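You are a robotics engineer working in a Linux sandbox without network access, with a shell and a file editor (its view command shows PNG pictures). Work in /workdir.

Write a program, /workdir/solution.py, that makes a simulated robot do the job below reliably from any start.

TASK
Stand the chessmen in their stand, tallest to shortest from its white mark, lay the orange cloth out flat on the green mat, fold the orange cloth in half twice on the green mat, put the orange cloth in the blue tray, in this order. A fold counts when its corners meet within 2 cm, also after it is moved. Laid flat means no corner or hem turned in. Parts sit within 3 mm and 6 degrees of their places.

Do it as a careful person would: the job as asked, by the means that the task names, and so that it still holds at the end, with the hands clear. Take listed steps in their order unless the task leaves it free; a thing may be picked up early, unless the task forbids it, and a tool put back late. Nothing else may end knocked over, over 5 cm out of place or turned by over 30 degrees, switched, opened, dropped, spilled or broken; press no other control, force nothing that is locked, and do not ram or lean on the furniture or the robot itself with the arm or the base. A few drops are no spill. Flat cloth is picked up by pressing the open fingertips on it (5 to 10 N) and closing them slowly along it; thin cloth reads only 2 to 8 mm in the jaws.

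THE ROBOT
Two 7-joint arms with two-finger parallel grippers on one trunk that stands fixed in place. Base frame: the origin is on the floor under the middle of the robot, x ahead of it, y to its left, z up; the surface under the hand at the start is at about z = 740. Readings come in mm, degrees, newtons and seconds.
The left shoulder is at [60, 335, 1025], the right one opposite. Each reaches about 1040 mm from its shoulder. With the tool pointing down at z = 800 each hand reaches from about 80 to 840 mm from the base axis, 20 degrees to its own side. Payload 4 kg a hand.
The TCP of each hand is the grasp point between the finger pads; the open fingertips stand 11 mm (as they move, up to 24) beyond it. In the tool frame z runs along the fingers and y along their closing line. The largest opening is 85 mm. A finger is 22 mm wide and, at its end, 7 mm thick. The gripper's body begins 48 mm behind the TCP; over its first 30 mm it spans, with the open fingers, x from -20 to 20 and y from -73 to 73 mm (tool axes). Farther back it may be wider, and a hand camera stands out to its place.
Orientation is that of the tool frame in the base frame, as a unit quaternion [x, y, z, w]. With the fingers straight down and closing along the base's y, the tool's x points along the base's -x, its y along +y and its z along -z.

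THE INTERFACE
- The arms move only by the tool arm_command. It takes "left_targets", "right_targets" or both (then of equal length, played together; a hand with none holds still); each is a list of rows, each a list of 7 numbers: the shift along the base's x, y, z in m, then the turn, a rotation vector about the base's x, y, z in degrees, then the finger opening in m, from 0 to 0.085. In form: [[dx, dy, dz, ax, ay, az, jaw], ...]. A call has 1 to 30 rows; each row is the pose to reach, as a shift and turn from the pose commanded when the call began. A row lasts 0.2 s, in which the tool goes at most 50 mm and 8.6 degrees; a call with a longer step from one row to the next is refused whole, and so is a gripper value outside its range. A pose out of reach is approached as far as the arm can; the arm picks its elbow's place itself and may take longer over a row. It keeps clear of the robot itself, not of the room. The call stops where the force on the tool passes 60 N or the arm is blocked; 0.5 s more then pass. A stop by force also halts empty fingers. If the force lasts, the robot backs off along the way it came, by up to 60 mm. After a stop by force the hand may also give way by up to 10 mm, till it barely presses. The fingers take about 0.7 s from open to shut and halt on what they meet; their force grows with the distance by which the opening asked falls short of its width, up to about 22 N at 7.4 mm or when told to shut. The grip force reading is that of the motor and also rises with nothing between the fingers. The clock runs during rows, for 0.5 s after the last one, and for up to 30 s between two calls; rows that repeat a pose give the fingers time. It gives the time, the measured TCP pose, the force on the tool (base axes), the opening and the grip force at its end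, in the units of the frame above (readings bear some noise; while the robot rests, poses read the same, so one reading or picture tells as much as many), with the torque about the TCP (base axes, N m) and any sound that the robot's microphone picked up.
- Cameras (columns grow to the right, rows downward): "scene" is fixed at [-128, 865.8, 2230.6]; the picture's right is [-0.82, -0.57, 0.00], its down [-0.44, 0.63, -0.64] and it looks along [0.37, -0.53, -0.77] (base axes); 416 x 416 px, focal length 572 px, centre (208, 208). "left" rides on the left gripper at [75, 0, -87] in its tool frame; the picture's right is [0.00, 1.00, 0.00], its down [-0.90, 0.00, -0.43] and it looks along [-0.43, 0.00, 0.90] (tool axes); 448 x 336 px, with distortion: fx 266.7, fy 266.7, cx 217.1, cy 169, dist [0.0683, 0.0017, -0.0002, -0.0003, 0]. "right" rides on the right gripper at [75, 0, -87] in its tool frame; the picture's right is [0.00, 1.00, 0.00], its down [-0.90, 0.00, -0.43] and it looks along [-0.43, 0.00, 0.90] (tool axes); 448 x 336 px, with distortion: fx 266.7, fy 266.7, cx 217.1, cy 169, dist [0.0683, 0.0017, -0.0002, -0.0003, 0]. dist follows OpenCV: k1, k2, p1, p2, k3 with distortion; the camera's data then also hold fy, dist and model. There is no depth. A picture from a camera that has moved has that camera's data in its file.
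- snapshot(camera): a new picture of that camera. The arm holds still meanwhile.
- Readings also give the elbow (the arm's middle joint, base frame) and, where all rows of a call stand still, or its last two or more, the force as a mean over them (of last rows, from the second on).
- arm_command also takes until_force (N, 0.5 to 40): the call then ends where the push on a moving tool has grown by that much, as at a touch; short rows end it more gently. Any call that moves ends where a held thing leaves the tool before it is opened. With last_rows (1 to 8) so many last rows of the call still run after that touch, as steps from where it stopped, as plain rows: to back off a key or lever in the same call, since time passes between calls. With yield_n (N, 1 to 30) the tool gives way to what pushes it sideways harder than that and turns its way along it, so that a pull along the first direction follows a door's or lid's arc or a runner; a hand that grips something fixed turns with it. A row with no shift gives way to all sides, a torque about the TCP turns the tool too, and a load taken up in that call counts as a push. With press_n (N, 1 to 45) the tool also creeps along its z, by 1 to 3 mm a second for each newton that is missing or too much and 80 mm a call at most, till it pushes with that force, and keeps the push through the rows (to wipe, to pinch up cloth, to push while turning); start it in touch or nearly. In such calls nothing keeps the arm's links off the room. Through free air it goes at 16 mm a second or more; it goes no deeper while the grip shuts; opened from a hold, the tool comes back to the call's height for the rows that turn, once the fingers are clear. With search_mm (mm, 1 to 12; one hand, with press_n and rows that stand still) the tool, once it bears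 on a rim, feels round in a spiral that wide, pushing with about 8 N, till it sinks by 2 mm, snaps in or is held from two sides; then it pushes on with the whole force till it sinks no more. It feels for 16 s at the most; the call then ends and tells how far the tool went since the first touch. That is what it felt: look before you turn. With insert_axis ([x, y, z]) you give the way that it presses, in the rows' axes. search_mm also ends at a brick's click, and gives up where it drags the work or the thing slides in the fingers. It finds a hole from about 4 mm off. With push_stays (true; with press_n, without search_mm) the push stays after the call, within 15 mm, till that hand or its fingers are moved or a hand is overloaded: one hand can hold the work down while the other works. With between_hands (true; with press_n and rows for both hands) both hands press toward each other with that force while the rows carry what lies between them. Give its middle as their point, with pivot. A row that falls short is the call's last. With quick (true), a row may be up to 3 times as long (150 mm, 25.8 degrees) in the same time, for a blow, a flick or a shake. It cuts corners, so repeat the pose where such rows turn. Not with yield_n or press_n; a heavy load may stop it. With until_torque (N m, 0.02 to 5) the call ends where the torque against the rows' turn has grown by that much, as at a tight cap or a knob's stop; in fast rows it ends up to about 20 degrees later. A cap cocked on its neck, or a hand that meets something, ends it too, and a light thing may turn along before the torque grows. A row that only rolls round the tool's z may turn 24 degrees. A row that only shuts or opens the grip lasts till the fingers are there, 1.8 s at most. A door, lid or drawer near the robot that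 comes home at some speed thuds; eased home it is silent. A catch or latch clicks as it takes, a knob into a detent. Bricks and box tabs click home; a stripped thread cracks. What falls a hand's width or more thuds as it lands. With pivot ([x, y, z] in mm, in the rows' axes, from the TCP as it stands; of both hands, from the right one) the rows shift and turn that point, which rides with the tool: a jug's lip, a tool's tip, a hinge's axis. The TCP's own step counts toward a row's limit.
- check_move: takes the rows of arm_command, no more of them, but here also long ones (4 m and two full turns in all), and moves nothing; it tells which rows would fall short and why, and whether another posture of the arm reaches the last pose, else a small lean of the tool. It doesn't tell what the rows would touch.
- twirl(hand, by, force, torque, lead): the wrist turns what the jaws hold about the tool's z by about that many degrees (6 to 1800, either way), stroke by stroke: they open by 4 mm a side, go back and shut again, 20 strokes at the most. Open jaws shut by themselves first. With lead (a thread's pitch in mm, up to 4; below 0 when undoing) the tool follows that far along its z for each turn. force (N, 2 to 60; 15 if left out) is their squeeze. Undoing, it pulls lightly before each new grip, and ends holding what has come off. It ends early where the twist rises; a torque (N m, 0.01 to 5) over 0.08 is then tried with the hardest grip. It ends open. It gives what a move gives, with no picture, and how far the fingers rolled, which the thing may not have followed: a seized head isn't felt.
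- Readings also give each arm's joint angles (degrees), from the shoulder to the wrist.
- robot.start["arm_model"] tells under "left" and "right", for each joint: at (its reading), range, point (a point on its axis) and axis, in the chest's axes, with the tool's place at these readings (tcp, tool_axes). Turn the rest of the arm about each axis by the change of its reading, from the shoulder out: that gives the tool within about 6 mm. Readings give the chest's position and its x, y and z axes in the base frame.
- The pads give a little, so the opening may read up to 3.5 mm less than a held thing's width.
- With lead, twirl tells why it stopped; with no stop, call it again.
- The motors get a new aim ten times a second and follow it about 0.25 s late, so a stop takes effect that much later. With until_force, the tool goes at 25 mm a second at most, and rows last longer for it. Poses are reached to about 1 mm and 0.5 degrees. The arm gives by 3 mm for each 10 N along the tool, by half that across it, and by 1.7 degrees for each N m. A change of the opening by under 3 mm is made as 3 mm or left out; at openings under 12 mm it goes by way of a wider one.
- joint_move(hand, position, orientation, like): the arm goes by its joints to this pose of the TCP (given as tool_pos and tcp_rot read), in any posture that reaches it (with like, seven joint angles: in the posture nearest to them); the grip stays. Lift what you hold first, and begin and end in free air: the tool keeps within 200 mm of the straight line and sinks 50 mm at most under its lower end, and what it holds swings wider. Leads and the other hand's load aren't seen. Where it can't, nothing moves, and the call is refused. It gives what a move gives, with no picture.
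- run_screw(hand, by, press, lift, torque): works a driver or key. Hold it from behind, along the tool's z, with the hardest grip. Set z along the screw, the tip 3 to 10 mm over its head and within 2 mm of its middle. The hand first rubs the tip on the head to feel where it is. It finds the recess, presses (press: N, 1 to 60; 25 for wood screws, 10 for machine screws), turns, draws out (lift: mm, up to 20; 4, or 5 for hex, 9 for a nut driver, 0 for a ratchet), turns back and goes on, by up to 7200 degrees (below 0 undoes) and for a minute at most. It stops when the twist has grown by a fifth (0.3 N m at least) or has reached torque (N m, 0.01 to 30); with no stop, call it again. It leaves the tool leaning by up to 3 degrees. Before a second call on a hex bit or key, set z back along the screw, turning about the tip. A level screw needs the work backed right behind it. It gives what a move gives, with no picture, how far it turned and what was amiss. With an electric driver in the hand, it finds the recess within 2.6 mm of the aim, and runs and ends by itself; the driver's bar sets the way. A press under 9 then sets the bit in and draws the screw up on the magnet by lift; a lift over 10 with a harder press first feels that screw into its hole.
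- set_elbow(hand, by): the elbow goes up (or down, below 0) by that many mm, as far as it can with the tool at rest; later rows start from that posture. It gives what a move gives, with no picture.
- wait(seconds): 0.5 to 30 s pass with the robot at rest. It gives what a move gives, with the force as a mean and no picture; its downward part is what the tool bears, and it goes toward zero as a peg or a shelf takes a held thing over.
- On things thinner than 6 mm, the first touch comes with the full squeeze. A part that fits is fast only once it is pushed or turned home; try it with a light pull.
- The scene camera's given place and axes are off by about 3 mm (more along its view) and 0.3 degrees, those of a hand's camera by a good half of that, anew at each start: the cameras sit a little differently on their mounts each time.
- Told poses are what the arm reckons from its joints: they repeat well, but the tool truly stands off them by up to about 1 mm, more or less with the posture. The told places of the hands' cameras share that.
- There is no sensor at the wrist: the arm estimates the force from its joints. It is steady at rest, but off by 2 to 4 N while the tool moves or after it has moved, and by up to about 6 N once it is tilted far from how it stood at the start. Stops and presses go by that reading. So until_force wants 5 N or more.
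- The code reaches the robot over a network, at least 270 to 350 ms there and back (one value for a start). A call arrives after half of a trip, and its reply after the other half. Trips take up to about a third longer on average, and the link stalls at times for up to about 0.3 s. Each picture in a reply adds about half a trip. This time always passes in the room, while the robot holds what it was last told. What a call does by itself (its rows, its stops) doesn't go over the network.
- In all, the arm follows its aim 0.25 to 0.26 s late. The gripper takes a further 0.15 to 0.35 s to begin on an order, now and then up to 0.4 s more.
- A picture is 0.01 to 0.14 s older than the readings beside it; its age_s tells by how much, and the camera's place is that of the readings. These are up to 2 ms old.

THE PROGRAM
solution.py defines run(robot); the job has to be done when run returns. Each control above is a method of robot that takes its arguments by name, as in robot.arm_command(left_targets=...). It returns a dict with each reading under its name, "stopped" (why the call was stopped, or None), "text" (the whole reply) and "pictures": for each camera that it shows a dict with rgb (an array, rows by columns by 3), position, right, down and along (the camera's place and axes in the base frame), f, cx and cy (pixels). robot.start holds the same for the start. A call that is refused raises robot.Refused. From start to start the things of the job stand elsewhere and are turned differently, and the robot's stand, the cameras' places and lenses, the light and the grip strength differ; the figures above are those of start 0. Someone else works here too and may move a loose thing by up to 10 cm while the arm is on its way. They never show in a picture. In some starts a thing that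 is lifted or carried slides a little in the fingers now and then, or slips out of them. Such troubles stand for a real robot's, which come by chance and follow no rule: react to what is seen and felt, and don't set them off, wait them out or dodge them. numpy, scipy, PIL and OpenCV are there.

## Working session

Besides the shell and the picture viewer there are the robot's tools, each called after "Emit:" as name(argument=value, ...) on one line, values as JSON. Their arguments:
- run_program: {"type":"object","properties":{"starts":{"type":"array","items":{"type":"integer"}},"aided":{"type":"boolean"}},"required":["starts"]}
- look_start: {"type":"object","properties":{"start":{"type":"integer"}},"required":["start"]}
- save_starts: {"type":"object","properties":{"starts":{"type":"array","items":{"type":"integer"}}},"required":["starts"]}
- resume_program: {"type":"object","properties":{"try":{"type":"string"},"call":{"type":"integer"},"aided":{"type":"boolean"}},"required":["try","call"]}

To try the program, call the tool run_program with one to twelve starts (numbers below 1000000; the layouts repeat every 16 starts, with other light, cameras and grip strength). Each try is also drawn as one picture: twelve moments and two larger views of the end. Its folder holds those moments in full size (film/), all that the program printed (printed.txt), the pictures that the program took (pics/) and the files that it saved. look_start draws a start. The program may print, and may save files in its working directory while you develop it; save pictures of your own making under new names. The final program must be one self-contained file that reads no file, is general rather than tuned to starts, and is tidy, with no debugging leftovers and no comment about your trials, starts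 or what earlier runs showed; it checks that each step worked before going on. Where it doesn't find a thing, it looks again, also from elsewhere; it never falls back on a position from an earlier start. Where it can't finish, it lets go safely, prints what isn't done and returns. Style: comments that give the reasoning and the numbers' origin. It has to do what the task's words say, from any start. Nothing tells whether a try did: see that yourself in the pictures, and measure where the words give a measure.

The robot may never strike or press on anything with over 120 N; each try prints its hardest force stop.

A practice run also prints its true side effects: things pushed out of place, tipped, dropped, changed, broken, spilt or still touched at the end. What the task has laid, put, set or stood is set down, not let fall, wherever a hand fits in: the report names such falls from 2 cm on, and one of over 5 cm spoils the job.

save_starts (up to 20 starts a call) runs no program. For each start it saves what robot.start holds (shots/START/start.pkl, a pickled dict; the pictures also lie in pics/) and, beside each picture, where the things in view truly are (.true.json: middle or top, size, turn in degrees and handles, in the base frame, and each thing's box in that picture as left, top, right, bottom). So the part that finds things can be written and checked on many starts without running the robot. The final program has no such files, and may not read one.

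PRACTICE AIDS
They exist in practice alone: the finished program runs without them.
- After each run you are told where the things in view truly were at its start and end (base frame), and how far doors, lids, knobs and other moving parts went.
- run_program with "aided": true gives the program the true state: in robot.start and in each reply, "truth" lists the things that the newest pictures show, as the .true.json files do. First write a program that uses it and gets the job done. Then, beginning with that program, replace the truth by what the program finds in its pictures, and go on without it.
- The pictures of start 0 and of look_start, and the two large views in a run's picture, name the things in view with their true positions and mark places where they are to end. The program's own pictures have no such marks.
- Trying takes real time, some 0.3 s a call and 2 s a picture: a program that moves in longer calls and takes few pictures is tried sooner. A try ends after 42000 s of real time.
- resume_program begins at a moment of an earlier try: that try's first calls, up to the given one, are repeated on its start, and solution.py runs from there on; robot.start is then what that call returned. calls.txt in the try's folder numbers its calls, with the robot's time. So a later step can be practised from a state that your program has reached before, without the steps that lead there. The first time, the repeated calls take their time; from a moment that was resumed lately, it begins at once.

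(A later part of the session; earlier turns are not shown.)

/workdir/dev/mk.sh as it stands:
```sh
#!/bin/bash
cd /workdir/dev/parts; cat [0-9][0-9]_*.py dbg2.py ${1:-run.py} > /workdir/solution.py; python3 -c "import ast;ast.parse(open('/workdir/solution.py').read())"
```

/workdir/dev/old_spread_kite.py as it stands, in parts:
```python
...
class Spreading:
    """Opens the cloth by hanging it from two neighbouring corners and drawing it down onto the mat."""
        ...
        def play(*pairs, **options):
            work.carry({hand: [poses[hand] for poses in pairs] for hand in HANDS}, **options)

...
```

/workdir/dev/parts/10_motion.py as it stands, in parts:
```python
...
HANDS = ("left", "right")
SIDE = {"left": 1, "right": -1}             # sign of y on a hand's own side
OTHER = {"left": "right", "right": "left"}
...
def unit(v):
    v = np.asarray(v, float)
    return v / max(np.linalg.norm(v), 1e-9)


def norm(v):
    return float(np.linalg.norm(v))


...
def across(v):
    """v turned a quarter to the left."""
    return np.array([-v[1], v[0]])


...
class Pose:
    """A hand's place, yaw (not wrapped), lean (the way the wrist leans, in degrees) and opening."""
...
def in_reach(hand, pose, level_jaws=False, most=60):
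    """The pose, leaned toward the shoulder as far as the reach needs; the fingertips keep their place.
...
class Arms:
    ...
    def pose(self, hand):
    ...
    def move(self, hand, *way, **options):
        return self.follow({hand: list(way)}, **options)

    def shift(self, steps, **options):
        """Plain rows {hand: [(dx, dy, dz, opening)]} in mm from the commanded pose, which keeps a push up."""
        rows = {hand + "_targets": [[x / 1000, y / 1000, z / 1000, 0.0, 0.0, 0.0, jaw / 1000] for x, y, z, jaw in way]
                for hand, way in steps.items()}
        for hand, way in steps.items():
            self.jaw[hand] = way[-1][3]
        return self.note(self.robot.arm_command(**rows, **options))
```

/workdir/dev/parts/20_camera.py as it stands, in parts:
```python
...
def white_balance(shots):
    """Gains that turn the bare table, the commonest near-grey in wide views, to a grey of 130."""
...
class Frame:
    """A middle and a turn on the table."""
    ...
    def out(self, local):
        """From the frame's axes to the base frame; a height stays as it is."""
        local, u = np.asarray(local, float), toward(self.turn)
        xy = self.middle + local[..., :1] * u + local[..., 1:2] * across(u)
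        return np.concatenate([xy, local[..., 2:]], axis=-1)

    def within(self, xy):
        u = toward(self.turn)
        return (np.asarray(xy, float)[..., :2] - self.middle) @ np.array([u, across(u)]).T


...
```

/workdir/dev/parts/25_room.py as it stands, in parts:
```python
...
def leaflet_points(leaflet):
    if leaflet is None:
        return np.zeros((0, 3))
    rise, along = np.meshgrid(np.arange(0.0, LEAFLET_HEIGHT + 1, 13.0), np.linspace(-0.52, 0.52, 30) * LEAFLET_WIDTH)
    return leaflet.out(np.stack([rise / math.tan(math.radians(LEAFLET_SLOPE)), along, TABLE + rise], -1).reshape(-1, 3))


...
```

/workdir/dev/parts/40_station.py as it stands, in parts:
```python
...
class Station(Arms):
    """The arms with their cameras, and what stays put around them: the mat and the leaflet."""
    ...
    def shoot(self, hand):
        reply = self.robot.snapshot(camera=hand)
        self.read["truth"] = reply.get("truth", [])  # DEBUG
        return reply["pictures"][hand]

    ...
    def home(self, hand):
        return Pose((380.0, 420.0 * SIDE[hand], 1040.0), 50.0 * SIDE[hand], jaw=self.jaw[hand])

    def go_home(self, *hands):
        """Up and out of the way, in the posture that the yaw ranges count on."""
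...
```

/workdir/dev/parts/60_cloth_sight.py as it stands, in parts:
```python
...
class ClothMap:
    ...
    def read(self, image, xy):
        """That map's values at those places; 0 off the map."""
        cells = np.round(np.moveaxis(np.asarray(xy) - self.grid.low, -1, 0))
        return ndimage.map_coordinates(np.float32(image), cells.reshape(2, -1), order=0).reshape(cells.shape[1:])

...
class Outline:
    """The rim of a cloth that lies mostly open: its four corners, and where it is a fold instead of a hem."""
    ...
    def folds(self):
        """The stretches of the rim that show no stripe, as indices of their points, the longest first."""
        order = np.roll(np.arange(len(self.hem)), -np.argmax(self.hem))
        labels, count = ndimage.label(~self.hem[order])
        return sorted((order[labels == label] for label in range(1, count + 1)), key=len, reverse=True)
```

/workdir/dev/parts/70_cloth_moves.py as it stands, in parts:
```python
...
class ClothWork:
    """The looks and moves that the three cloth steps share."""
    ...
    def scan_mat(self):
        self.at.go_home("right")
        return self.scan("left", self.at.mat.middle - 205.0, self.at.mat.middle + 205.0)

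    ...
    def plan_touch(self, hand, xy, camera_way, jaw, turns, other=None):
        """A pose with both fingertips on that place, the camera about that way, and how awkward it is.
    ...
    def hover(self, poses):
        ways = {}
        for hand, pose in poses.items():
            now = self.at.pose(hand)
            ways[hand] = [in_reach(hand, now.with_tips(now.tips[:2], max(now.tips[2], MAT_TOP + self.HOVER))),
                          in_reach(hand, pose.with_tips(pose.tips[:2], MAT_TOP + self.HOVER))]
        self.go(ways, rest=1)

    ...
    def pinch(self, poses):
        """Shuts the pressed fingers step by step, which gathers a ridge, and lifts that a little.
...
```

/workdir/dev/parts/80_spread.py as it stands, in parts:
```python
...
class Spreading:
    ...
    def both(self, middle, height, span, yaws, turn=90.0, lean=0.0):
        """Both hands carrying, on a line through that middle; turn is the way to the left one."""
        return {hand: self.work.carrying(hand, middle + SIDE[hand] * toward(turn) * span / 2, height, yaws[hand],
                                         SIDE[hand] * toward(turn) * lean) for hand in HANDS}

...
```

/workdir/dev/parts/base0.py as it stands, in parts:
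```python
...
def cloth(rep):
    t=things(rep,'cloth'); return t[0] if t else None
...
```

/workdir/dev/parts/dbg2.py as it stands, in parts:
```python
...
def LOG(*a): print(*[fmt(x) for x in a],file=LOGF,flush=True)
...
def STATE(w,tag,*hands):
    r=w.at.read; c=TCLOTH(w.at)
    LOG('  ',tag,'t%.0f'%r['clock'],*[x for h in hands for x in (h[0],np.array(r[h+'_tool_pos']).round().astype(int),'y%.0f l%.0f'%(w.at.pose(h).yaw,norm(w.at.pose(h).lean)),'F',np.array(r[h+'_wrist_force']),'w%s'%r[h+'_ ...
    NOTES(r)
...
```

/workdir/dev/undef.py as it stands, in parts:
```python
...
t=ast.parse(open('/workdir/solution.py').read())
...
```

```bash
cd /workdir && cat dev/parts/dbg2.py dev/parts/e2.py dev/parts/e4.py dev/parts/run.py dev/seq.py dev/lib.py; cat dev/parts/base0.py | sed -n 60,170p
```

```text
import re,pickle
np.set_printoptions(precision=1,suppress=True,linewidth=250)
LOGF=open('log.txt','w')
def fmt(v):
    if isinstance(v,(float,np.floating)): return '%.2f'%v
    if isinstance(v,(list,tuple)): return '['+' '.join(fmt(x) for x in v)+']'
    return re.sub(r'\s+',' ',str(v)).replace('[ ','[')
def LOG(*a): print(*[fmt(x) for x in a],file=LOGF,flush=True)
def NOTES(r):
    for l in r['text'].split('\n'):
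        if not l.startswith(('left_','right_','chest','clock','taken')) and 'joints allow' not in l and 'as much as was asked' not in l: LOG('    >',l[:200])
def TRUE(a,tag,name,*v):
    r=a.read; h='left'
    t=[(np.array(x['centre']),x['tilt'] if 'brass' in x['name'] else x['yaw']) for x in r.get('truth',[]) if ('brass' in x['name'] and name in x['name']) or 'stand' in x['name']]
    LOG(tag,name,'t%.0f'%r['clock'],np.array(r[h+'_tool_pos']),'w%s'%r[h+'_width'],*v,'|',t)
    NOTES(r)
def TCLOTH(a):
    t=[x for x in a.read.get('truth',[]) if 'cloth' in x['name']]
    return t[0] if t else None
def STATE(w,tag,*hands):
    r=w.at.read; c=TCLOTH(w.at)
    LOG('  ',tag,'t%.0f'%r['clock'],*[x for h in hands for x in (h[0],np.array(r[h+'_tool_pos']).round().astype(int),'y%.0f l%.0f'%(w.at.pose(h).yaw,norm(w.at.pose(h).lean)),'F',np.array(r[h+'_wrist_force']),'w%s'%r[h+'_width'])])
    NOTES(r)
NMAP=[0]
def MAP(w,m,tag,pictures=None):
    c=TCLOTH(w.at); cs=m.corners(); NMAP[0]+=1
    a=np.ascontiguousarray(m.rgb.copy())
    px=lambda p:tuple(int(round(v)) for v in (np.array(p[:2])-m.grid.low)[::-1])
    for k in cs:
        if k.score>0.3:
            for h in k.hems: cv2.line(a,px(k.tip),px(k.tip+h*22),(0,255,0) if k.free else (0,255,255),1)
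            cv2.putText(a,'%.2f'%k.score,px(k.tip+[-4,4]),0,0.45,(255,255,255),1)
    T=np.array(c['own_corners']) if c else None
    for t in (T if c else []): cv2.circle(a,px(t),4,(255,0,255),1)
    cv2.putText(a,'%d %s t%.0f o%.2f'%(NMAP[0],tag,w.at.read['clock'],m.openness),(3,a.shape[0]-6),0,0.5,(255,255,0),1)
    cv2.imwrite('map_%03d_%s.jpg'%(NMAP[0],tag),np.clip(a,0,255).astype(np.uint8)[...,::-1],[1,90])
    if pictures: pickle.dump(dict(pics=[dict(p.__dict__,rgb=np.float16(p.rgb),soft=None,brass=None,free=np.uint8(p.free)) for p in pictures],low=m.grid.low,shape=m.cloth.shape,truth=c,mat=w.at.mat.middle),open('map_%03d_%s.pkl'%(NMAP[0],tag),'wb'))
    LOG('MAP',NMAP[0],tag,'t%.0f'%w.at.read['clock'],'open',m.openness,[(k.tip.round().astype(int),k.score,'F' if k.free else '', ('e%.0f'%np.linalg.norm(T[:,:2]-k.tip,axis=1).min()) if c else '') for k in cs[:5]],'|',c and (T.round().astype(int),c['top_z'],c['lies_open']))
def run(robot):
    at=Station(robot)
    at.get_bearings()
    w=ClothWork(at,leaflet_points(at.leaflet))
    class Stop(Exception): pass
    old=w.scan
    def scan(*a):
        m=old(*a)
        if at.read['clock']>420: raise Stop
        return m
    w.scan=scan
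    s=Spreading(w)
    try: s.run(); print('flat',at.read['clock'])
    except Stop: print('time')
def setup(robot):
    at=Station(robot); at.gains={h:np.array([1.15,1.2,1.25]) for h in HANDS}
    at.go_home('right')
    p=at.pose('left'); at.move('left',in_reach('left',Pose((430,0,1040),0)))
    shot=at.shoot('left'); mat=[t for t in at.read['truth'] if 'green mat' in t['name']][0]['top'][:2]
    at.gains={h:white_balance([shot]) for h in HANDS}
    at.mat=Frame(mat,0.0); at.leaflet=Frame((mat[0]+178,mat[1]+300),0.0)
    w=ClothWork(at,leaflet_points(at.leaflet)); return at,w
class Stop(Exception): pass
def limit(w,seconds):
    old=w.scan; t=w.at.read['clock']
    def scan(*a):
        m=old(*a)
        if w.at.read['clock']>t+seconds: raise Stop
        return m
    w.scan=scan
def run(robot):
    at,w=setup(robot); limit(w,230)
    try: print(Spreading(w).tidy(Outline(w.scan_mat())),at.read['clock'])
    except Stop: print('time')
def run(robot):
    at=Station(robot)
    at.get_bearings()
    try: Chess(at).run(); print('chess done',at.read['clock'])
    except GiveUp as e: print(e)
# seq.py run scale starts... : one row of scans per start, labelled with the action that led to each
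import sys,glob,cv2,numpy as np,re,os
run,sc=sys.argv[1],float(sys.argv[2]); rows=[]; cols=int(os.environ.get('C',9)); t0=float(os.environ.get('T',0))
for s in sys.argv[3:]:
    d=glob.glob(f'/workdir/runs/{run}_start{s}')[0]; act=[]; ims=[]
    for l in open(d+'/log.txt'):
        w=l.split()
        if not w: continue
        if w[0]=='lay': act.append('out' if w[1]=='True' else 'in')
        elif w[0] in('lay_again','kite','triangle','lift','MISSED','unroll','slide','fold','carry','tidy'): act.append({'lay_again':'re'}.get(w[0],w[0]))
        elif w[0]=='LOOK': act.append('!'+''.join(x[:4] for x in w[-2:]))
        elif w[0]=='MAP' and w[2]=='scan':
            if float(w[3][1:])>=t0:
                im=cv2.imread(d+'/map_%03d_scan.jpg'%int(w[1])); o=np.zeros((470,470,3),np.uint8); im=im[:470,:470]; o[:im.shape[0],:im.shape[1]]=im
                o=cv2.resize(cv2.convertScaleAbs(o[20:-20,20:-20],alpha=1.2),None,fx=sc,fy=sc,interpolation=cv2.INTER_AREA)
                cv2.putText(o,f'{s}:{w[1]} {w[3]} {w[5]}',(2,12),0,0.42,(255,255,255),1); cv2.putText(o,' '.join(act),(2,o.shape[0]-4),0,0.42,(0,255,255),1); ims.append(o)
            act=[]
    ims+=[ims[0]*0]*(-len(ims)%cols)
    rows+=[np.hstack(ims[i:i+cols]) for i in range(0,len(ims),cols)]
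cv2.imwrite('/workdir/dev/v.png',np.vstack(rows)); print(np.vstack(rows).shape)
import json,glob,sys,os,pickle,re
import numpy as np, cv2
def build(*names):
    src=''.join(open(f).read() for f in sorted(glob.glob('/workdir/dev/parts/[0-9][0-9]_*.py')) if not names or os.path.basename(f)[:2] in names)
    g={'LOG':lambda *a:print(*a,end=' '),'TRUE':lambda *a:None}; exec(compile(src,'parts','exec'),g); return g
def shot(f):
    f=f.rsplit('.',1)[0] if f.endswith(('.png','.json')) else f
    d=json.load(open(f+'.json')); d['rgb']=cv2.imread(f+'.png')[:,:,::-1].copy(); return d
def save(f,rgb): cv2.imwrite(f,np.clip(rgb,0,255).astype(np.uint8)[:,:,::-1] if rgb.ndim==3 else np.clip(rgb,0,255).astype(np.uint8))
def tile(ims,cols):
    ims=[np.dstack([i]*3) if i.ndim==2 else i for i in ims]
    H=max(i.shape[0] for i in ims); W=max(i.shape[1] for i in ims); rows=(len(ims)+cols-1)//cols
    o=np.zeros((rows*H,cols*W,3),np.float32)
    for k,i in enumerate(ims): o[k//cols*H:k//cols*H+i.shape[0],k%cols*W:k%cols*W+i.shape[1]]=i
    return o
np.set_printoptions(precision=1,suppress=True,linewidth=200)
def survey(run,G):
    out=pickle.load(open(glob.glob(f'/workdir/runs/{run}')[0]+'/survey.pkl','rb'))
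    gains={h:G['white_balance']([o[2] for o in out if o[0]==h][:4]) for h in('left','right')}
    pics=[(o[0],G['Picture'](o[2],o[1],gains[o[0]])) for o in out]
    T={}
    for o in out:
        for t in o[3]: T[(t['name'],tuple(t.get('centre',t.get('top'))))]=t
    return pics,list(T.values()),gains
def up(im): return np.ascontiguousarray(im[::-1,::-1])
def draw(m,cs=None,truth=None,G=None):
    a=np.ascontiguousarray(m.rgb.copy()); b=np.dstack([m.stripe*255]*3).astype(np.float32); b[...,2]=np.maximum(b[...,2],m.cloth*90); b=np.ascontiguousarray(b)
    px=lambda p:tuple(int(round(v)) for v in (np.array(p[:2])-m.grid.low)[::-1])
    for c in (m.corners() if cs is None else cs):
        col=(0,255,0) if c.free else (0,255,255)
        for h in c.hems: cv2.line(a,px(c.tip),px(c.tip+h*22),col,1)
        cv2.putText(a,'%.2f'%c.score,px(c.tip+[-4,4]),0,0.45,(255,255,255),1)
    for t in (truth if truth is not None else []):
        for im in(a,b): cv2.circle(im,px(t),4,(255,0,255),1)
    return a,b
def loadmap(f,G):
    d=pickle.load(open(f,'rb')); pics=[]
    for p in d['pics']:
        q=object.__new__(G['Picture']); q.__dict__.update(p); q.rgb=np.float32(q.rgb); q.free=np.float32(q.free); q.soft=cv2.GaussianBlur(q.rgb,(0,0),0.7); pics.append(q)
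    return G['ClothMap'](pics,d['low'],d['low']+np.array(d['shape'])-0.01),d
def draw_outline(m,o,truth=None):
    a=np.ascontiguousarray(m.rgb.copy()*1.25)
    px=lambda p:tuple(int(round(v)) for v in (np.array(p[:2])-m.grid.low)[::-1])
    for p,n,h in zip(o.points,o.inward,o.hem):
        if not h: cv2.circle(a,px(p-n*3),1,(255,0,0),-1)
    for c in o.corners:
        for h in c.hems: cv2.line(a,px(c.tip-c.inward*4),px(c.tip-c.inward*4+h*22),(0,255,0) if c.free else (0,255,255),1)
    for t in (truth if truth is not None else []): cv2.circle(a,px(t),4,(255,0,255),1)
    return a
            n=max(n,math.ceil(np.linalg.norm(p-p0)/step),math.ceil(np.linalg.norm(w)/turn)); seg[h]=(p0,R0,p,w,j); cur[h]=(p,R,j)
        for h in hs:
            p0,R0,p,w,j=seg[h]
            seq[h]+=[(p0+(p-p0)*i/n,Rot.from_rotvec(w*i/n,degrees=True).as_matrix()@R0,j) for i in range(1,n+1)]
    for h in hs: seq[h]+=[seq[h][-1]]*hold; b.jaw[h]=cur[h][2]
    for i in range(0,len(seq[hs[0]]),30):
        rows={h+'_targets':[list((p-b.pos(h))/1000)+list(Rot.from_matrix(R@b.rot(h).T).as_rotvec(degrees=True))+[j/1000] for p,R,j in seq[h][i:i+30]] for h in hs}
        rep=b.take(b.r.arm_command(**rows,**kw))
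        if rep['stopped']: print('stopped',rep['stopped']); break
    return rep
def corners(b): return np.array(cloth(b.last)['own_corners'])
def yaw_for(h,ang):
    # closing line at angle ang (deg, base) -> yaw in the hand's range
    y=(ang-90)%180
    return y if h=='left' else (y-180 if y>0 else 0)
def pinch(b,goals,z=744,op=36,press=7):
    path(b,{h:[([p[0],p[1],z+70],down(y),op)] for h,(p,y) in goals.items()})
    path(b,{h:[([p[0],p[1],z+25],down(y),op)] for h,(p,y) in goals.items()},step=20)
    for h in goals:
        b.take(b.r.arm_command(**{h+'_targets':[[0,0,0,0,0,0,j/1000] for j in [op,op,op]+list(np.linspace(op,0,7)[1:])+[0,0]]},press_n=press)); b.jaw[h]=0
        show(b,'pinch',h)
def ang(v): return math.degrees(math.atan2(v[1],v[0]))
def unit(v): v=np.array(v,float); return v/np.linalg.norm(v)
def both(b,pts,g,y0=-80,**kw):
    return path(b,{'left':[([x,y0+g/2,z],down(a),None) for x,z,a in pts],'right':[([x,y0-g/2,z],down(-a),None) for x,z,a in pts]},**kw)
def pinch2(b,goals,z=744,op=30,press=7):
    path(b,{h:[([p[0],p[1],z+70],down(y),op)] for h,(p,y) in goals.items()})
    path(b,{h:[([p[0],p[1],z+23],down(y),op)] for h,(p,y) in goals.items()},step=20)
    b.take(b.r.arm_command(**{h+'_targets':[[0,0,0,0,0,0,j/1000] for j in [op,op,op]+list(np.linspace(op,0,4)[1:])+[0,0]] for h in goals},press_n=press))
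    for h in goals: b.jaw[h]=0; show(b,'pinch',h)
def dart(c,i,inset=24):
    d=unit(unit(c[(i+1)%4,:2]-c[i,:2])+unit(c[(i-1)%4,:2]-c[i,:2]))
    return c[i,:2]+d*inset, (ang(d))%360-180
def rowsj(b,h,js,**kw):
    t=b.last['clock']; r=b.take(b.r.arm_command(**{h+'_targets':[[0,0,0,0,0,0,j/1000] for j in js]},**kw)); b.jaw[h]=js[-1]
    print('   jaw',js[-1],'dt %.1f'%(r['clock']-t),'z',r[h+'_tool_pos'][2],'F',r[h+'_wrist_force'],'w',r[h+'_width'],r[h+'_finger_force'],r['stopped'])
def tipz(op): return 24-60+math.sqrt(60**2-(op/2-5)**2)
def pinch3(b,goals,z=744,op=50,press=7,n=1,approach=True):
    if approach: path(b,{h:[([p[0],p[1],z+70],down(y),op)] for h,(p,y) in goals.items()})
    path(b,{h:[([p[0],p[1],z+tipz(op)+1],down(y),op)] for h,(p,y) in goals.items()},step=20)
    t=b.last['clock']
    b.take(b.r.arm_command(**{h+'_targets':[[0,0,0,0,0,0,op/1000]]*3 for h in goals},press_n=press))
    for h in goals: print('   touch',b.pos(h)[2],b.last[h+'_wrist_force'])
    js=list(np.linspace(op,0,n+1)[1:])+[0,0,0,0]
    b.take(b.r.arm_command(**{h+'_targets':[[0,0,(tipz(j)-tipz(op))/1000,0,0,0,j/1000] for j in js] for h in goals}))
    for h in goals:
        b.jaw[h]=0; r=b.last; print('   closed dt %.1f'%(r['clock']-t),'z',r[h+'_tool_pos'][2],'F',r[h+'_wrist_force'],'w',r[h+'_width'],r[h+'_finger_force'],r['stopped'])
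def spread(b,goals,z=744,op=20,press=4):
    # goals: hand:(p,yaw,delta)
    path(b,{h:[([p[0],p[1],z+70],down(y),op)] for h,(p,y,d) in goals.items()})
    path(b,{h:[([p[0],p[1],z+tipz(op)+1],down(y),op)] for h,(p,y,d) in goals.items()},step=20)
    fr=[0,0,0,.2,.4,.6,.8,1,1]
    b.take(b.r.arm_command(**{h+'_targets':[[d[0]*f/1000,d[1]*f/1000,0,0,0,0,op/1000] for f in fr] for h,(p,y,d) in goals.items()},press_n=press))
    for h in goals: show(b,'spread',h)
    path(b,{h:[(b.pos(h)+[0,0,60],None,op)] for h in goals}); show(b,'up')
def park(b):
    path(b,{'left':[([430,-70,1070],down(0),85)],'right':[([450,-380,1000],down(0),85)]}); b.snap('left'); show(b,'park')
def fold1(b,ins=15,side=22,op=50,end=18,tilt=0,zend=774,back=0,rel=40,mode='x'):
    b.snap('left'); c=corners(b)
    G={};T={}
    for h,i,j,k,s in(('left',1,0,2,1),('right',2,3,1,-1)):
        u=unit(c[j,:2]-c[i,:2]); v=unit(c[k,:2]-c[i,:2])
        G[h]=(c[i,:2]+u*ins+v*side,{'x':90*s,'dart':45*s,'y':0}[mode]); T[h]=c[j,:2]-u*end+v*side
    path(b,{h:[([p[0],p[1],900],down(y),op)] for h,(p,y) in G.items()})
    pinch3(b,G,op=op); show(b,'p'); b.snap('left')
    ways={h:[] for h in G}
    for h,(p,y) in G.items():
        for f,z,t in((0.05,790,0),(0.4,885,0.3),(0.6,885,0.6),(0.93,795,1),(1,zend,1)):
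            q=p+(T[h]-p)*f; Rt=ry(-tilt*t)
            tip=np.array([q[0],q[1],z-24]); R=Rt@down(y)
            ways[h].append((tip-R[:,2]*24+[0,0,11*math.sin(math.radians(tilt*t))],R,0))
    path(b,ways,step=25,hold=1); show(b,'over'); b.snap('left')
    path(b,{h:[(None,None,rel)] for h in G},hold=1); show(b,'open'); b.snap('left')
    path(b,{h:[(b.pos(h)+[-back,0,15],None,rel),(b.pos(h)+[-back,0,100],None,rel)] for h in G},step=20)
    park(b); c=corners(b); print('miss',c[1]-c[0],c[2]-c[3])
def sweep(b,h,edge,u,yaw,op=55,out=10,tilt=2,z=744,press=7,n=4,share=1.0,base=None):
    """edge: point on the edge, u: unit inward."""
    u3=np.r_[u,0]; p=edge+u*(op/2-out)
    R=Rot.from_rotvec(np.cross(u3,[0,0,1])*tilt,degrees=True).as_matrix()@down(yaw)
    tip=np.r_[p,z]
    path(b,{h:[(tip-R[:,2]*tipz(op)+[0,0,70],R,op)]})
    path(b,{h:[(tip-R[:,2]*tipz(op)+[0,0,2.5],R,op)]},step=20)
    b.take(b.r.arm_command(**{h+'_targets':[[0,0,0,0,0,0,op/1000]]*3},press_n=press))
    print('   touch',b.pos(h),b.last[h+'_wrist_force'],b.last[h+'_wrist_torque']); b.snap(h)
    js=list(np.linspace(op,0,n+1)[1:])+[0,0,0,0]
    b.take(b.r.arm_command(**{h+'_targets':[list(u*(op-j)/2000*share)+[(tipz(j)-tipz(op))/1000,0,0,0,j/1000] for j in js]})); b.jaw[h]=0
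    show(b,'closed',h); b.snap(h)
def frame(u,cam,lean=0,tilt=0):
    """closing line along u (inward), camera toward cam; wrist leans to the camera side by lean; outer finger lower by tilt"""
    x=np.r_[cam,0]; z=np.array([0,0,-1.]); R=np.c_[x,np.cross(z,x),z]
    R=R@ry(-lean)
    return Rot.from_rotvec(np.cross(np.r_[u,0],[0,0,1])*tilt,degrees=True).as_matrix()@R
def tcp_for(p,z,R,op):
    # lowest fingertip edge at height z, fingertips' middle over p
    t=np.r_[p,z]-R[:,2]*tipz(op); t[2]+=11*abs(R[2,0]); return t
def sweep2(b,G,op=45,out=8,z=744,press=7,n=3,snap=True):
    P={h:e+u*(op/2-out) for h,(e,u,R) in G.items()}
    path(b,{h:[(tcp_for(P[h],z+70,R,op),R,op)] for h,(e,u,R) in G.items()}); show(b,'above',list(G)[0])
    path(b,{h:[(tcp_for(P[h],z+2.5,R,op),R,op)] for h,(e,u,R) in G.items()},step=20)
    b.take(b.r.arm_command(**{h+'_targets':[[0,0,0,0,0,0,op/1000]]*3 for h in G},press_n=press))
    for h in G: print('   touch',b.pos(h),b.last[h+'_wrist_force'])
    js=list(np.linspace(op,0,n+1)[1:])+[0,0,0,0]
    b.take(b.r.arm_command(**{h+'_targets':[list(u*(op-j)/2000)+[(tipz(j)-tipz(op))/1000,0,0,0,j/1000] for j in js] for h,(e,u,R) in G.items()}))
    for h in G:
        b.jaw[h]=0; show(b,'closed',h)
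        if snap: b.snap(h)
    return {h:e+u*(op-out) for h,(e,u,R) in G.items()}
```

```bash
cd /workdir && ls runs | tail -25; for d in runs/036_start*; do echo == $d; grep -n -B6 -A1 "left the tool\|isn't in the fingers" $d/log.txt | cut -c1-220 | head -40; done | head -150
```

```text
033_start0
033_start1
033_start14
033_start2
033_start3
033_start6
034_start0
035_start0
035_start1
035_start10
035_start11
035_start13
035_start14
035_start2
035_start3
035_start4
035_start6
036_start0
036_start1
036_start10
036_start11
036_start13
036_start3
036_start4
036_start6
== runs/036_start0
== runs/036_start1
== runs/036_start10
71-  go t291 r [566 -100 859] y-181 l0 F [1.2 -0.2 1.2] w50.4
72-  go t293 r [566 -99 768] y-181 l0 F [-0.1 0.8 -1.4] w50.4
73-  press t294 r [566 -98 766] y-181 l0 F [-0.6 -0.7 8.1] w50.8
74-  pinch t298 r [567 -99 770] y-181 l0 F [0. -1.3 6.4] w1.4
75-  lifted t300 r [566 -99 793] y-181 l0 F [1.4 -0.9 -1.4] w1.1
76-  go t305 r [518 -24 1168] y-111 l9 F [-0.5 0.1 -1.1] w0.0
77: > stopped in row 21 (right hand): the held thing left the tool; the commanded pose is now the measured one
78:LOOK AGAIN stopped in row 21 (right hand): the held thing left the tool; the commanded pose is now the measured one
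79-  go t330 r [491 -47 944] y0 l0 F [-0.1 0.7 -1. ] w85.3
--
116-  lifted t432 r [542 -110 793] y-155 l0 F [0.3 0.8 -0.5] w1.1
117-  go t436 l [705 24 1075] y135 l17 F [-0.3 0.1 -1. ] w3.2 r [707 -185 1074] y-135 l10 F [0.2 1.1 0.2] w1.1
118-  taut t439 l [705 49 1075] y135 l15 F [-0.2 -1.6 0.6] w3.2 r [707 -209 1075] y-135 l10 F [0.4 2.7 0.5] w1.1
119-lay False {'left': 135.0, 'right': -135.0} 245.05
120-  go t441 l [769 48 1061] y135 l23 F [-0.7 -1.6 -0.2] w3.2 r [772 -208 1060] y-135 l17 F [-1.5 1.2 0.3] w1.1
121-  go t445 l [503 42 780] y135 l1 F [3.7 -0.8 6.6] w3.2 r [498 -203 775] y-135 l0 F [1.8 1.4 1.9] w0.7
122:LOOK AGAIN the cloth isn't in the fingers
123-  go t485 r [535 -79 944] y-0 l0 F [1.4 0.1 0.1] w85.0
== runs/036_start11
19-MAP 4 close t106 open 0.10 [[[529 55] 0.99 F e2]] | [[[653 -11 745] [529 53 748] [600 -6 745] [760 -186 763]] 805.00 0.36]
20-  go t108 l [546 29 860] y124 l0 F [0.3 0.8 0.6] w50.4
21-  go t110 l [546 28 767] y124 l0 F [0.4 -0.2 2.8] w50.4
22-  press t111 l [546 28 766] y124 l0 F [-0.4 2.9 7.1] w50.4
23-  pinch t115 l [548 28 770] y124 l0 F [1. 1.3 8.4] w0.0
24-  lifted t117 l [546 28 794] y124 l0 F [0.2 -0.1 -0.3] w0.0
25: > stopped in row 5 (left hand): the held thing left the tool; the commanded pose is now the measured one
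26-MISSED [left]
== runs/036_start13
== runs/036_start3
7-  go t72 r [737 -207 860] y-291 l0 F [-1.1 2.1 -1.5] w50.4
8-  go t74 r [736 -207 764] y-291 l0 F [-1. 1.1 0.1] w50.4
9-  press t76 r [738 -207 762] y-291 l0 F [-1.9 0.8 6.1] w50.4
10-  pinch t80 r [738 -207 766] y-291 l0 F [-0.5 0.3 6.9] w1.1
11-  lifted t82 r [737 -207 787] y-291 l0 F [1.3 0.5 -2.7] w1.1
12-  go t87 r [605 -83 1168] y-214 l15 F [-1. 1.1 -1.6] w0.0
13: > stopped in row 22 (right hand): the held thing left the tool; the commanded pose is now the measured one
14:LOOK AGAIN stopped in row 22 (right hand): the held thing left the tool; the commanded pose is now the measured one
15-  go t117 r [605 -83 944] y-0 l0 F [-0.3 0. -2. ] w85.1
--
51-MAP 9 close t244 open 0.13 [[[416 73] 0.50  e10]] | [[[589 -139 746] [426 72 759] [588 276 741] [432 57 745]] 765.00 0.50]
52-  go t246 r [454 69 860] y-178 l0 F [-0.8 0.7 -0.5] w50.1
53-  go t248 r [454 70 768] y-178 l0 F [-1.6 1.2 1.8] w50.1
54-  press t249 r [454 71 767] y-178 l0 F [-2.8 0.1 6.3] w50.4
55-  pinch t257 r [456 72 770] y-178 l0 F [-1.5 3. 7.9] w1.1
56-  lifted t259 r [454 70 793] y-178 l1 F [-1. 0.3 -1.3] w0.0
57: > stopped in row 5 (right hand): the held thing left the tool; the commanded pose is now the measured one
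58-MISSED [right]
--
104-  go t411 l [449 -2 859] y-17 l0 F [-0.1 0.5 1.3] w50.4
105-  go t413 l [448 -2 767] y-17 l0 F [-1.2 -0.6 2.6] w50.4
106-  press t415 l [448 -2 765] y-17 l1 F [-0.8 1.5 7.2] w50.4
107-  pinch t419 l [449 -2 769] y-18 l1 F [-1.4 1.3 6.9] w3.9
108-  lifted t421 l [448 -1 795] y-18 l0 F [-0.2 0.7 1.5] w3.6
109-  go t424 l [402 182 1057] y-23 l8 F [-0.4 0.3 0.8] w3.6 r [401 -84 1059] y-90 l8 F [-0.6 0.9 -0.5] w0.0
110: > stopped in row 15 (right hand): the held thing left the tool; the commanded pose is now the measured one
111:LOOK AGAIN stopped in row 15 (right hand): the held thing left the tool; the commanded pose is now the measured one
112-  go t454 r [407 152 943] y-0 l1 F [-0.9 -0.7 -2.7] w85.1
== runs/036_start4
== runs/036_start6
52-  go t221 l [598 -95 860] y-15 l0 F [1.3 0.7 2.6] w50.1
53-  go t223 l [597 -96 767] y-15 l0 F [1.7 2.5 1.1] w50.1
54-  press t224 l [597 -96 766] y-15 l0 F [0.2 2.2 5.6] w50.4
55-  pinch t228 l [599 -97 769] y-15 l0 F [1.8 -0.5 7.7] w2.3
56-  lifted t230 l [597 -96 792] y-15 l0 F [1.3 0.2 0.4] w2.3
57-  go t234 l [550 82 1058] y-25 l8 F [1.3 -1.1 -0.1] w2.3 r [550 -185 1059] y-90 l8 F [0.3 -0.8 -0.4] w0.0
58: > stopped in row 15 (right hand): the held thing left the tool; the commanded pose is now the measured one
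59:LOOK AGAIN stopped in row 15 (right hand): the held thing left the tool; the commanded pose is now the measured one
60-  go t268 r [604 78 944] y-0 l0 F [-0.4 -0.2 -0.7] w85.2
```

```bash
cd /workdir && C=10 python3 dev/seq.py 036 0.42 $(ls -d runs/036_start* | sed 's/.*start//' | head -5)
```

```text
(1629, 1810, 3)
```

View /workdir/dev/v.png

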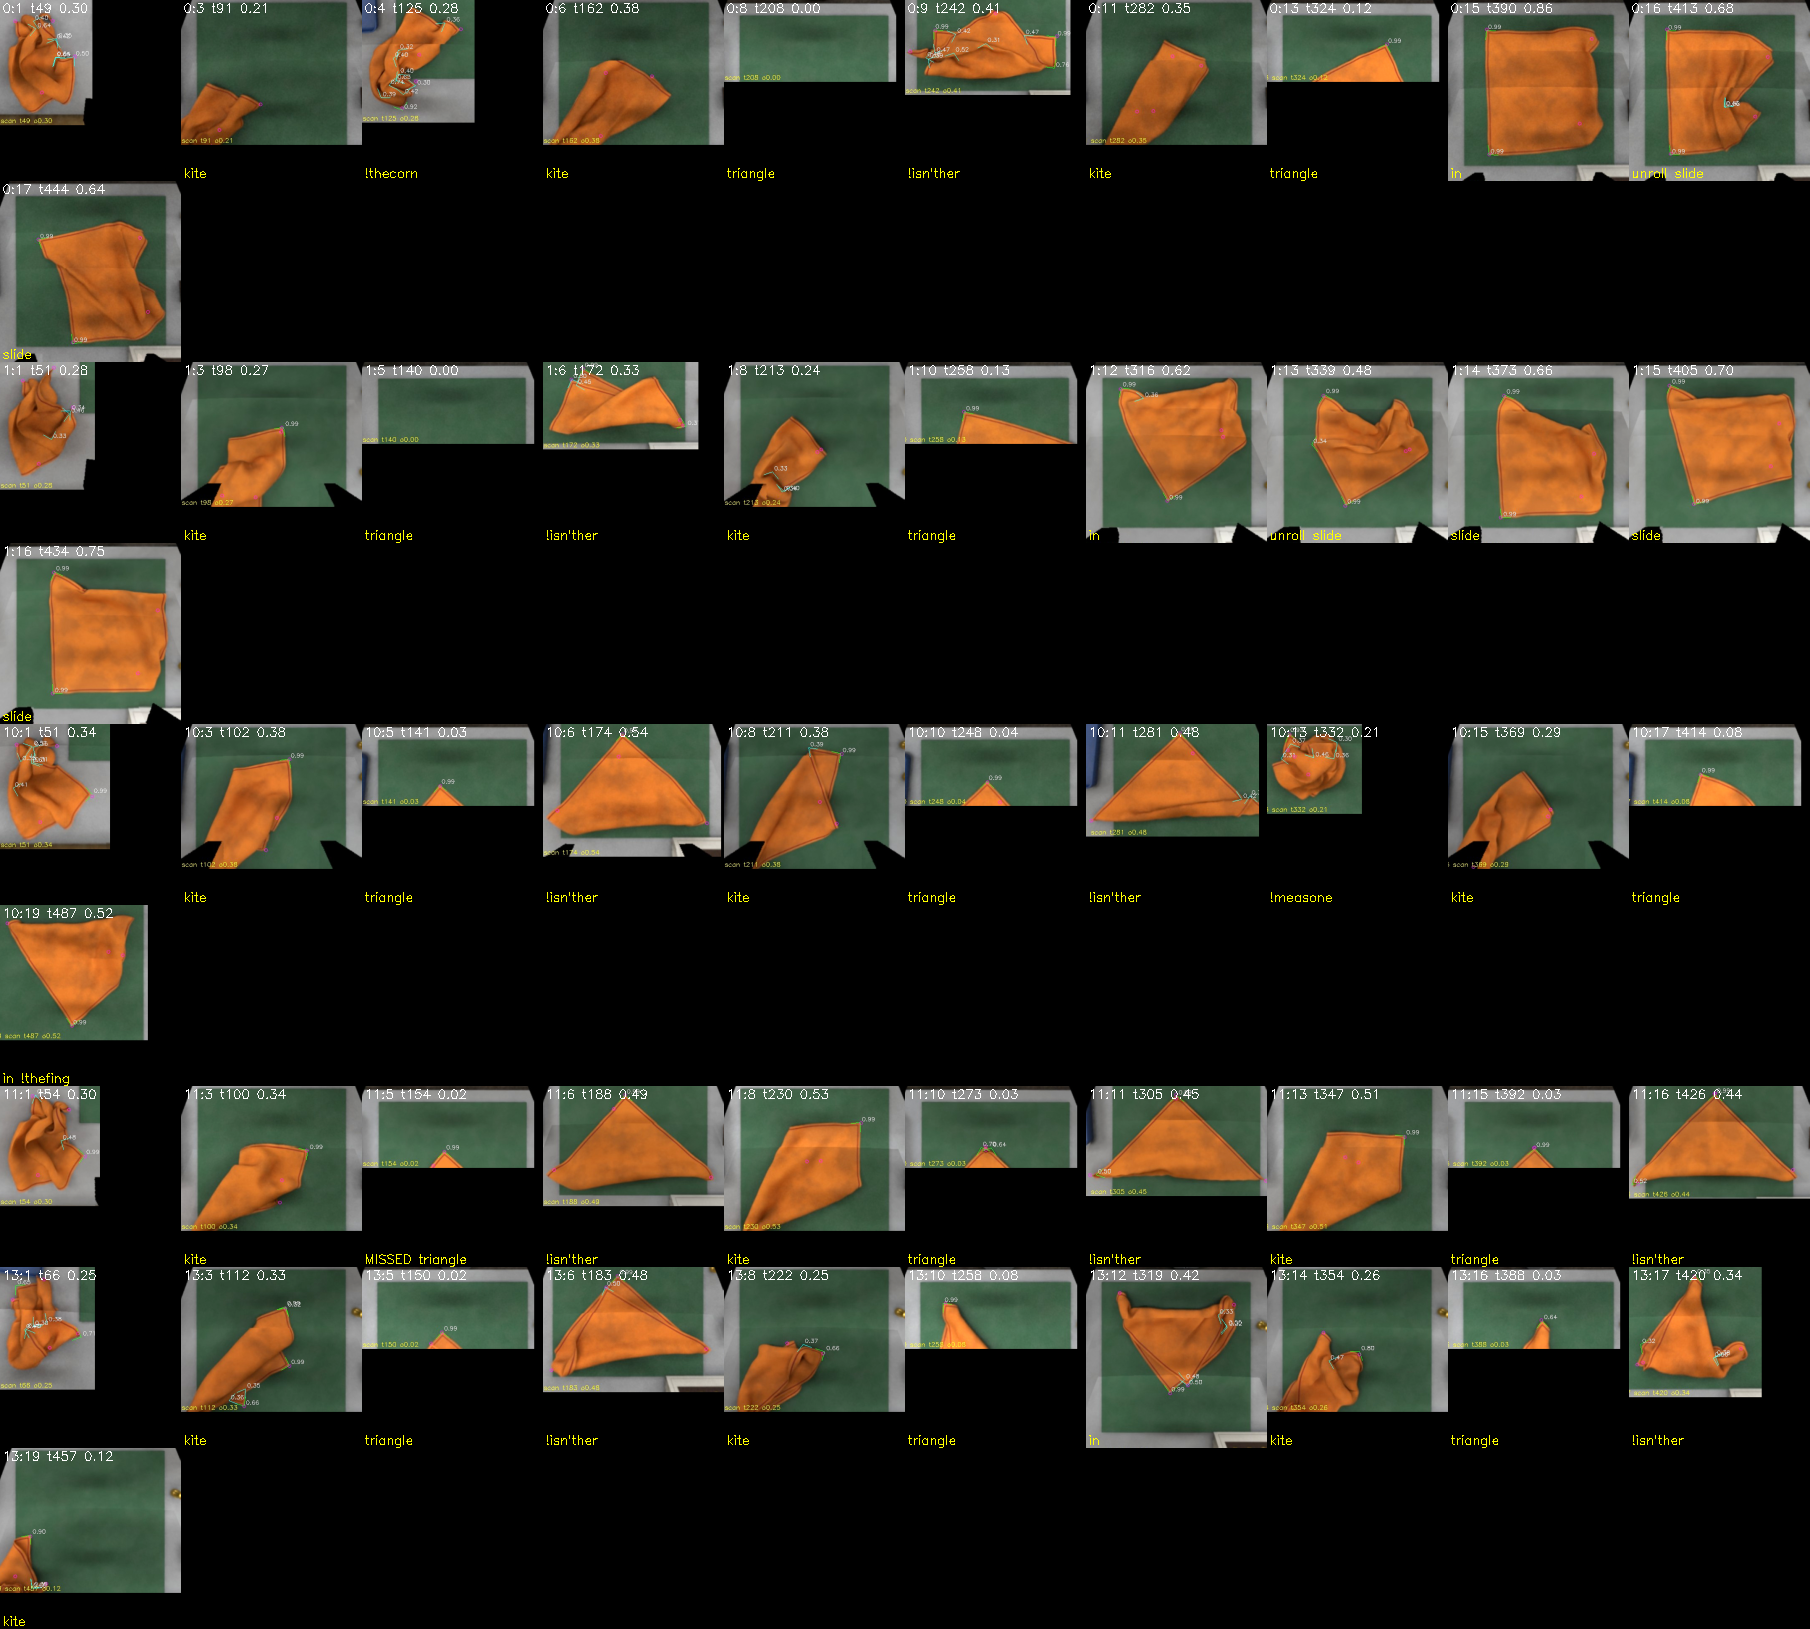

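```bash
cd /workdir && grep -h "  lifted" runs/036_start*/log.txt | awk '{print $3,$NF}' | sort | uniq -c; grep -h "  lifted" runs/035_start*/log.txt | awk '{print $3,$NF}' | sort | uniq -c; grep -h -B8 "r \[401 -84\|r \[550 -185" runs/036_start[36]/log.txt | cut -c1-150 | head; grep -n "lifted" runs/036_start6/log.txt runs/036_start3/log.txt
```

```text
      1 l w0.0
      1 l w1.5
      2 l w1.9
      3 l w2.0
      2 l w2.2
      3 l w2.3
      5 l w2.4
      1 l w2.5
      1 l w2.7
      1 l w3.2
      2 l w3.6
      1 l w4.4
      1 l w5.9
      2 r w0.0
      3 r w1.1
      1 r w1.6
      3 r w1.9
      2 r w2.0
      1 r w2.1
      3 r w2.4
      2 r w2.5
      3 r w2.8
      3 r w2.9
      1 r w3.0
      2 r w3.2
      1 r w3.5
      2 r w3.6
      2 r w4.0
      1 r w4.4
      1 r w4.5
      3 l w0.0
      1 l w0.3
      2 l w1.9
      2 l w2.2
      2 l w2.3
      2 l w2.4
      2 l w2.5
      9 l w2.8
      1 l w2.9
      3 l w3.0
      1 l w3.1
      1 l w3.2
      1 l w5.0
      4 r w0.0
      2 r w0.8
      1 r w10.0
      1 r w10.4
      2 r w2.0
      1 r w2.3
      5 r w2.4
      4 r w2.5
      3 r w2.8
      2 r w2.9
      3 r w3.2
      1 r w3.3
      1 r w3.5
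      1 r w3.6
      1 r w4.3
      1 r w5.7
      1 r w6.0
MAP 15 scan t407 open 0.27 [[[503 27] 0.74  e62] [[492 22] 0.50  e68] [[410 6] 0.48 F e7] [[614 -105] 0.21  e20] [[483 57] 0.21  e36]] | [[[634 -104 7
  go t409 l [447 -1 860] y-17 l0 F [-0.7 0.9 1.5] w50.4
MAP 16 close t409 open 0.07 [[[409 7] 0.43 F e8]] | [[[633 -104 791] [500 89 745] [648 -116 794] [415 11 752]] 798.00 0.29]
  go t411 l [449 -2 859] y-17 l0 F [-0.1 0.5 1.3] w50.4
  go t413 l [448 -2 767] y-17 l0 F [-1.2 -0.6 2.6] w50.4
  press t415 l [448 -2 765] y-17 l1 F [-0.8 1.5 7.2] w50.4
  pinch t419 l [449 -2 769] y-18 l1 F [-1.4 1.3 6.9] w3.9
  lifted t421 l [448 -1 795] y-18 l0 F [-0.2 0.7 1.5] w3.6
  go t424 l [402 182 1057] y-23 l8 F [-0.4 0.3 0.8] w3.6 r [401 -84 1059] y-90 l8 F [-0.6 0.9 -0.5] w0.0
--
runs/036_start6/log.txt:11:  lifted t79 r [868 -291 786] y-305 l29 F [-1.9 0.2 1.1] w2.9
runs/036_start6/log.txt:24:  lifted t120 l [540 8 793] y141 l0 F [1.5 1.6 0.5] w2.3
runs/036_start6/log.txt:43:  lifted t198 r [561 -71 793] y-174 l0 F [-0.9 -0.9 -1. ] w4.0
runs/036_start6/log.txt:56:  lifted t230 l [597 -96 792] y-15 l0 F [1.3 0.2 0.4] w2.3
runs/036_start6/log.txt:69:  lifted t290 r [669 34 798] y-204 l0 F [-1.5 -0.8 -1.6] w3.2
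runs/036_start6/log.txt:82:  lifted t325 l [574 10 794] y119 l0 F [2.5 1.8 0.9] w2.0
runs/036_start6/log.txt:101:  lifted t397 r [585 -68 794] y-173 l0 F [-0.8 -0.1 -0.3] w2.0
runs/036_start6/log.txt:114:  lifted t437 l [580 96 793] y114 l0 F [1.2 0.6 -0.7] w2.3
runs/036_start3/log.txt:11:  lifted t82 r [737 -207 787] y-291 l0 F [1.3 0.5 -2.7] w1.1
runs/036_start3/log.txt:24:  lifted t136 r [695 -26 787] y-112 l0 F [0.7 1.3 0. ] w2.8
runs/036_start3/log.txt:37:  lifted t174 l [468 118 794] y102 l0 F [-0.8 0. 1.7] w5.9
runs/036_start3/log.txt:56:  lifted t259 r [454 70 793] y-178 l1 F [-1. 0.3 -1.3] w0.0
runs/036_start3/log.txt:63:  lifted t273 r [455 69 796] y-178 l1 F [-1.2 2.2 -1.6] w2.8
runs/036_start3/log.txt:76:  lifted t308 l [409 127 795] y133 l0 F [0.3 0.9 2.3] w2.0
runs/036_start3/log.txt:95:  lifted t388 r [421 46 793] y-180 l0 F [-0.9 0.6 -1.1] w4.5
runs/036_start3/log.txt:108:  lifted t421 l [448 -1 795] y-18 l0 F [-0.2 0.7 1.5] w3.6
```

```bash
cd /workdir && grep -n "def lay_again" -A32 dev/old_spread_kite.py | cut -c1-170; tail -3 runs/035_start2/calls.txt | cut -c1-150
cat > dev/parts/e5.py <<'EOF'
def setup(robot):
    at=Station(robot); at.gains={h:np.array([1.15,1.2,1.25]) for h in HANDS}
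    at.go_home('right')
    p=at.pose('left'); at.move('left',in_reach('left',Pose((430,0,1040),0)))
    shot=at.shoot('left'); mat=[t for t in at.read['truth'] if 'green mat' in t['name']][0]['top'][:2]
    at.gains={h:white_balance([shot]) for h in HANDS}
    at.mat=Frame(mat,0.0); at.leaflet=Frame((mat[0]+178,mat[1]+300),0.0)
    w=ClothWork(at,leaflet_points(at.leaflet)); return at,w
def flip(s,outline,near=True,ins=15.0,side=22.0,extra=4.0):
    work,at=s.work,s.at; mat=at.mat
    cs=outline.corners   # far-left, near-left, near-right, far-right
    pair={'left':cs[1],'right':cs[2]} if near else {'left':cs[0],'right':cs[3]}
    way=1.0 if near else -1.0
    poses={}
    for h in HANDS:
        c=pair[h]; along=unit(pair[OTHER[h]].tip-c.tip); hem=max(c.hems,key=lambda v:v@along)
        inward=across(hem); inward=inward*np.sign(inward@c.inward)
        poses[h],cost=work.plan_touch(h,c.tip+hem*side+inward*ins,hem,50.0,{0:0.0},at.home(OTHER[h]))
        LOG('plan',h,c.tip,cost)
    work.hover(poses); work.pinch(poses)
    span=norm((poses['left'].tips-poses['right'].tips)[:2])+extra
    yaws={h:SIDE[h]*90.0 for h in HANDS}
    x0=mat.within((poses['left'].tips+poses['right'].tips)/2)[0]*way
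    B=lambda x,hh:s.both(mat.out((x*way,0.0)),hh,span,yaws)
    s.play(B(x0,100.0),B(x0,200.0),B(-168.0,290.0),rest=3)
    at.robot.snapshot(camera='scene')
    LOG('lay',near)
    s.play(*[B(x,hh) for x,hh in ((-168.0,262.0),(-95.0,215.0),(0.0,135.0),(85.0,35.0),(107.0,6.0))],step=30.0,rest=1)
    at.robot.snapshot(camera='left')
    at.shift({h:[(20*way,0,0,45.0)]*2 for h in HANDS})
    at.shift({h:[(25*way,0,z,45.0) for z in (10,30,60,90)] for h in HANDS})
    STATE(work,'released',*HANDS)
def run(robot):
    at,w=setup(robot); s=Spreading(w)
    o=Outline(w.scan_mat())
    for near in (True,True,False,True):
        flip(s,o,near)
        o=Outline(w.scan_mat())
        LOG("OUTLINE", o.cloth.openness, o.sides, [len(f) for f in o.folds()], [c.free for c in o.corners])
EOF
bash dev/mk.sh e5.py; python3 dev/undef.py
```

```text
120:    def lay_again(self, outline):
121-        """Takes the better of the far and the near hem by its ends. The ridges run along it, so the sides hang plain."""
122-        work, plans = self.work, []
123-        for left, right, outward in ((0, 3, True), (1, 2, False)):
124-            left, right = outline.corners[left], outline.corners[right]
125-            along = unit(right.tip - left.tip)
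126-            inward, poses, cost = across(along) * (-1.0 if outward else 1.0), {}, 0.0
127-            for hand, corner, way in (("left", left, along), ("right", right, -along)):
128-                poses[hand], awkward = work.plan_touch(hand, outline.foothold(corner.tip + inward * 32.0 + way * 17.0, 13.0), way,
129-                                                       work.PINCH_JAW, {0: 0.0, 180: 1.0}, poses.get("left") or self.at.home("right"))
130-                cost += awkward + (0.0 if corner.free else 4.0)
131-            beside = np.abs((outline.points - left.tip) @ inward) < 25.0
132-            cost += 10.0 * (1.0 - outline.hem[beside].mean()) + abs(norm(right.tip - left.tip) - CLOTH_SIDE) / 10.0 - outward
133-            plans.append((cost, outward, poses))
134-        cost, outward, poses = min(plans, key=lambda plan: plan[0])
135-        LOG("lay_again", [plan[0] for plan in plans])
136-        if cost > 35.0:
137-            return False
138-        work.hover(poses)
139-        work.pinch(poses)
140-        span = norm((poses["left"].tips - poses["right"].tips)[:2])
141-        self.lay(outward, {hand: 90.0 + 180.0 * round((pose.yaw - 90.0) / 180.0) for hand, pose in poses.items()},
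142-                 max(span - 12.0, 205.0), 268.0)
143-        return True
144-
145-    # -- The last wrinkles
146-
147-    def is_flat(self, outline):
148-        """Every side has its full length and shows its stripe all along, and the mat shows all around."""
149-        return (all(corner.free for corner in outline.corners) and not outline.folds() and outline.cloth.openness > 0.955
150-                and outline.sides.min() > CLOTH_SIDE - 7.0 and self.at.past_mat(outline.points).max() < -8.0)
151-
152-    def slide(self, strokes):
124 256.0 s snapshot
125 258.1 s arm_command
126 258.4 s snapshot
```

Emit:
resume_program(try="035_start2", call=126, aided=true)

```text
start 2: the program ran to its end; ended at 455 s after 84 calls; force stops 0; side effects: none; picture: runs/037_start2/film.png
truly, at the start (base frame, mm): walnut display stand middle [564.0, 392.0, 750.0], turned -107.0 degrees; brass king middle [429.0, 331.0, 780.0], turned -112.0 degrees; brass queen middle [379.0, 227.0, 775.0], turned -27.0 degrees; brass bishop middle [470.0, 264.0, 770.0], turned 26.0 degrees; brass rook middle [381.0, 334.0, 765.0], turned -32.0 degrees; brass pawn middle [333.0, 231.0, 761.0], turned 56.0 degrees; brass pawn middle [425.0, 479.0, 761.0], turned -101.0 degrees; orange cloth middle [726.0, -320.0, 758.0], its own corners [[649.0, -272.0, 743.0], [640.0, -360.0, 753.0], [825.0, -323.0, 743.0], [736.0, -219.0, 743.0]], 32% lying open; green mat top [512.0, 20.0, 744.0], turned 90.0 degrees; blue tray top [431.0, -339.0, 744.0], turned 94.0 degrees; blue tray middle [431.0, -339.0, 752.0], turned -86.0 degrees; chessmen leaflet middle [786.0, 320.0, 873.0], turned -90.0 degrees
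truly, at the end (base frame, mm): walnut display stand middle [564.0, 392.0, 750.0], turned -107.0 degrees; brass king middle [429.0, 331.0, 780.0], turned -112.0 degrees; brass queen middle [379.0, 227.0, 775.0], turned -27.0 degrees; brass bishop middle [470.0, 264.0, 770.0], turned 26.0 degrees; brass rook middle [381.0, 334.0, 765.0], turned -32.0 degrees; brass pawn middle [333.0, 231.0, 761.0], turned 56.0 degrees; brass pawn middle [425.0, 479.0, 761.0], turned -101.0 degrees; orange cloth middle [525.0, 24.0, 745.0], its own corners [[676.0, 169.0, 748.0], [380.0, 171.0, 745.0], [376.0, -125.0, 745.0], [666.0, -122.0, 760.0]], 100% lying open; green mat top [512.0, 20.0, 744.0], turned 90.0 degrees; blue tray top [431.0, -339.0, 744.0], turned 94.0 degrees; blue tray middle [431.0, -339.0, 752.0], turned -86.0 degrees
```

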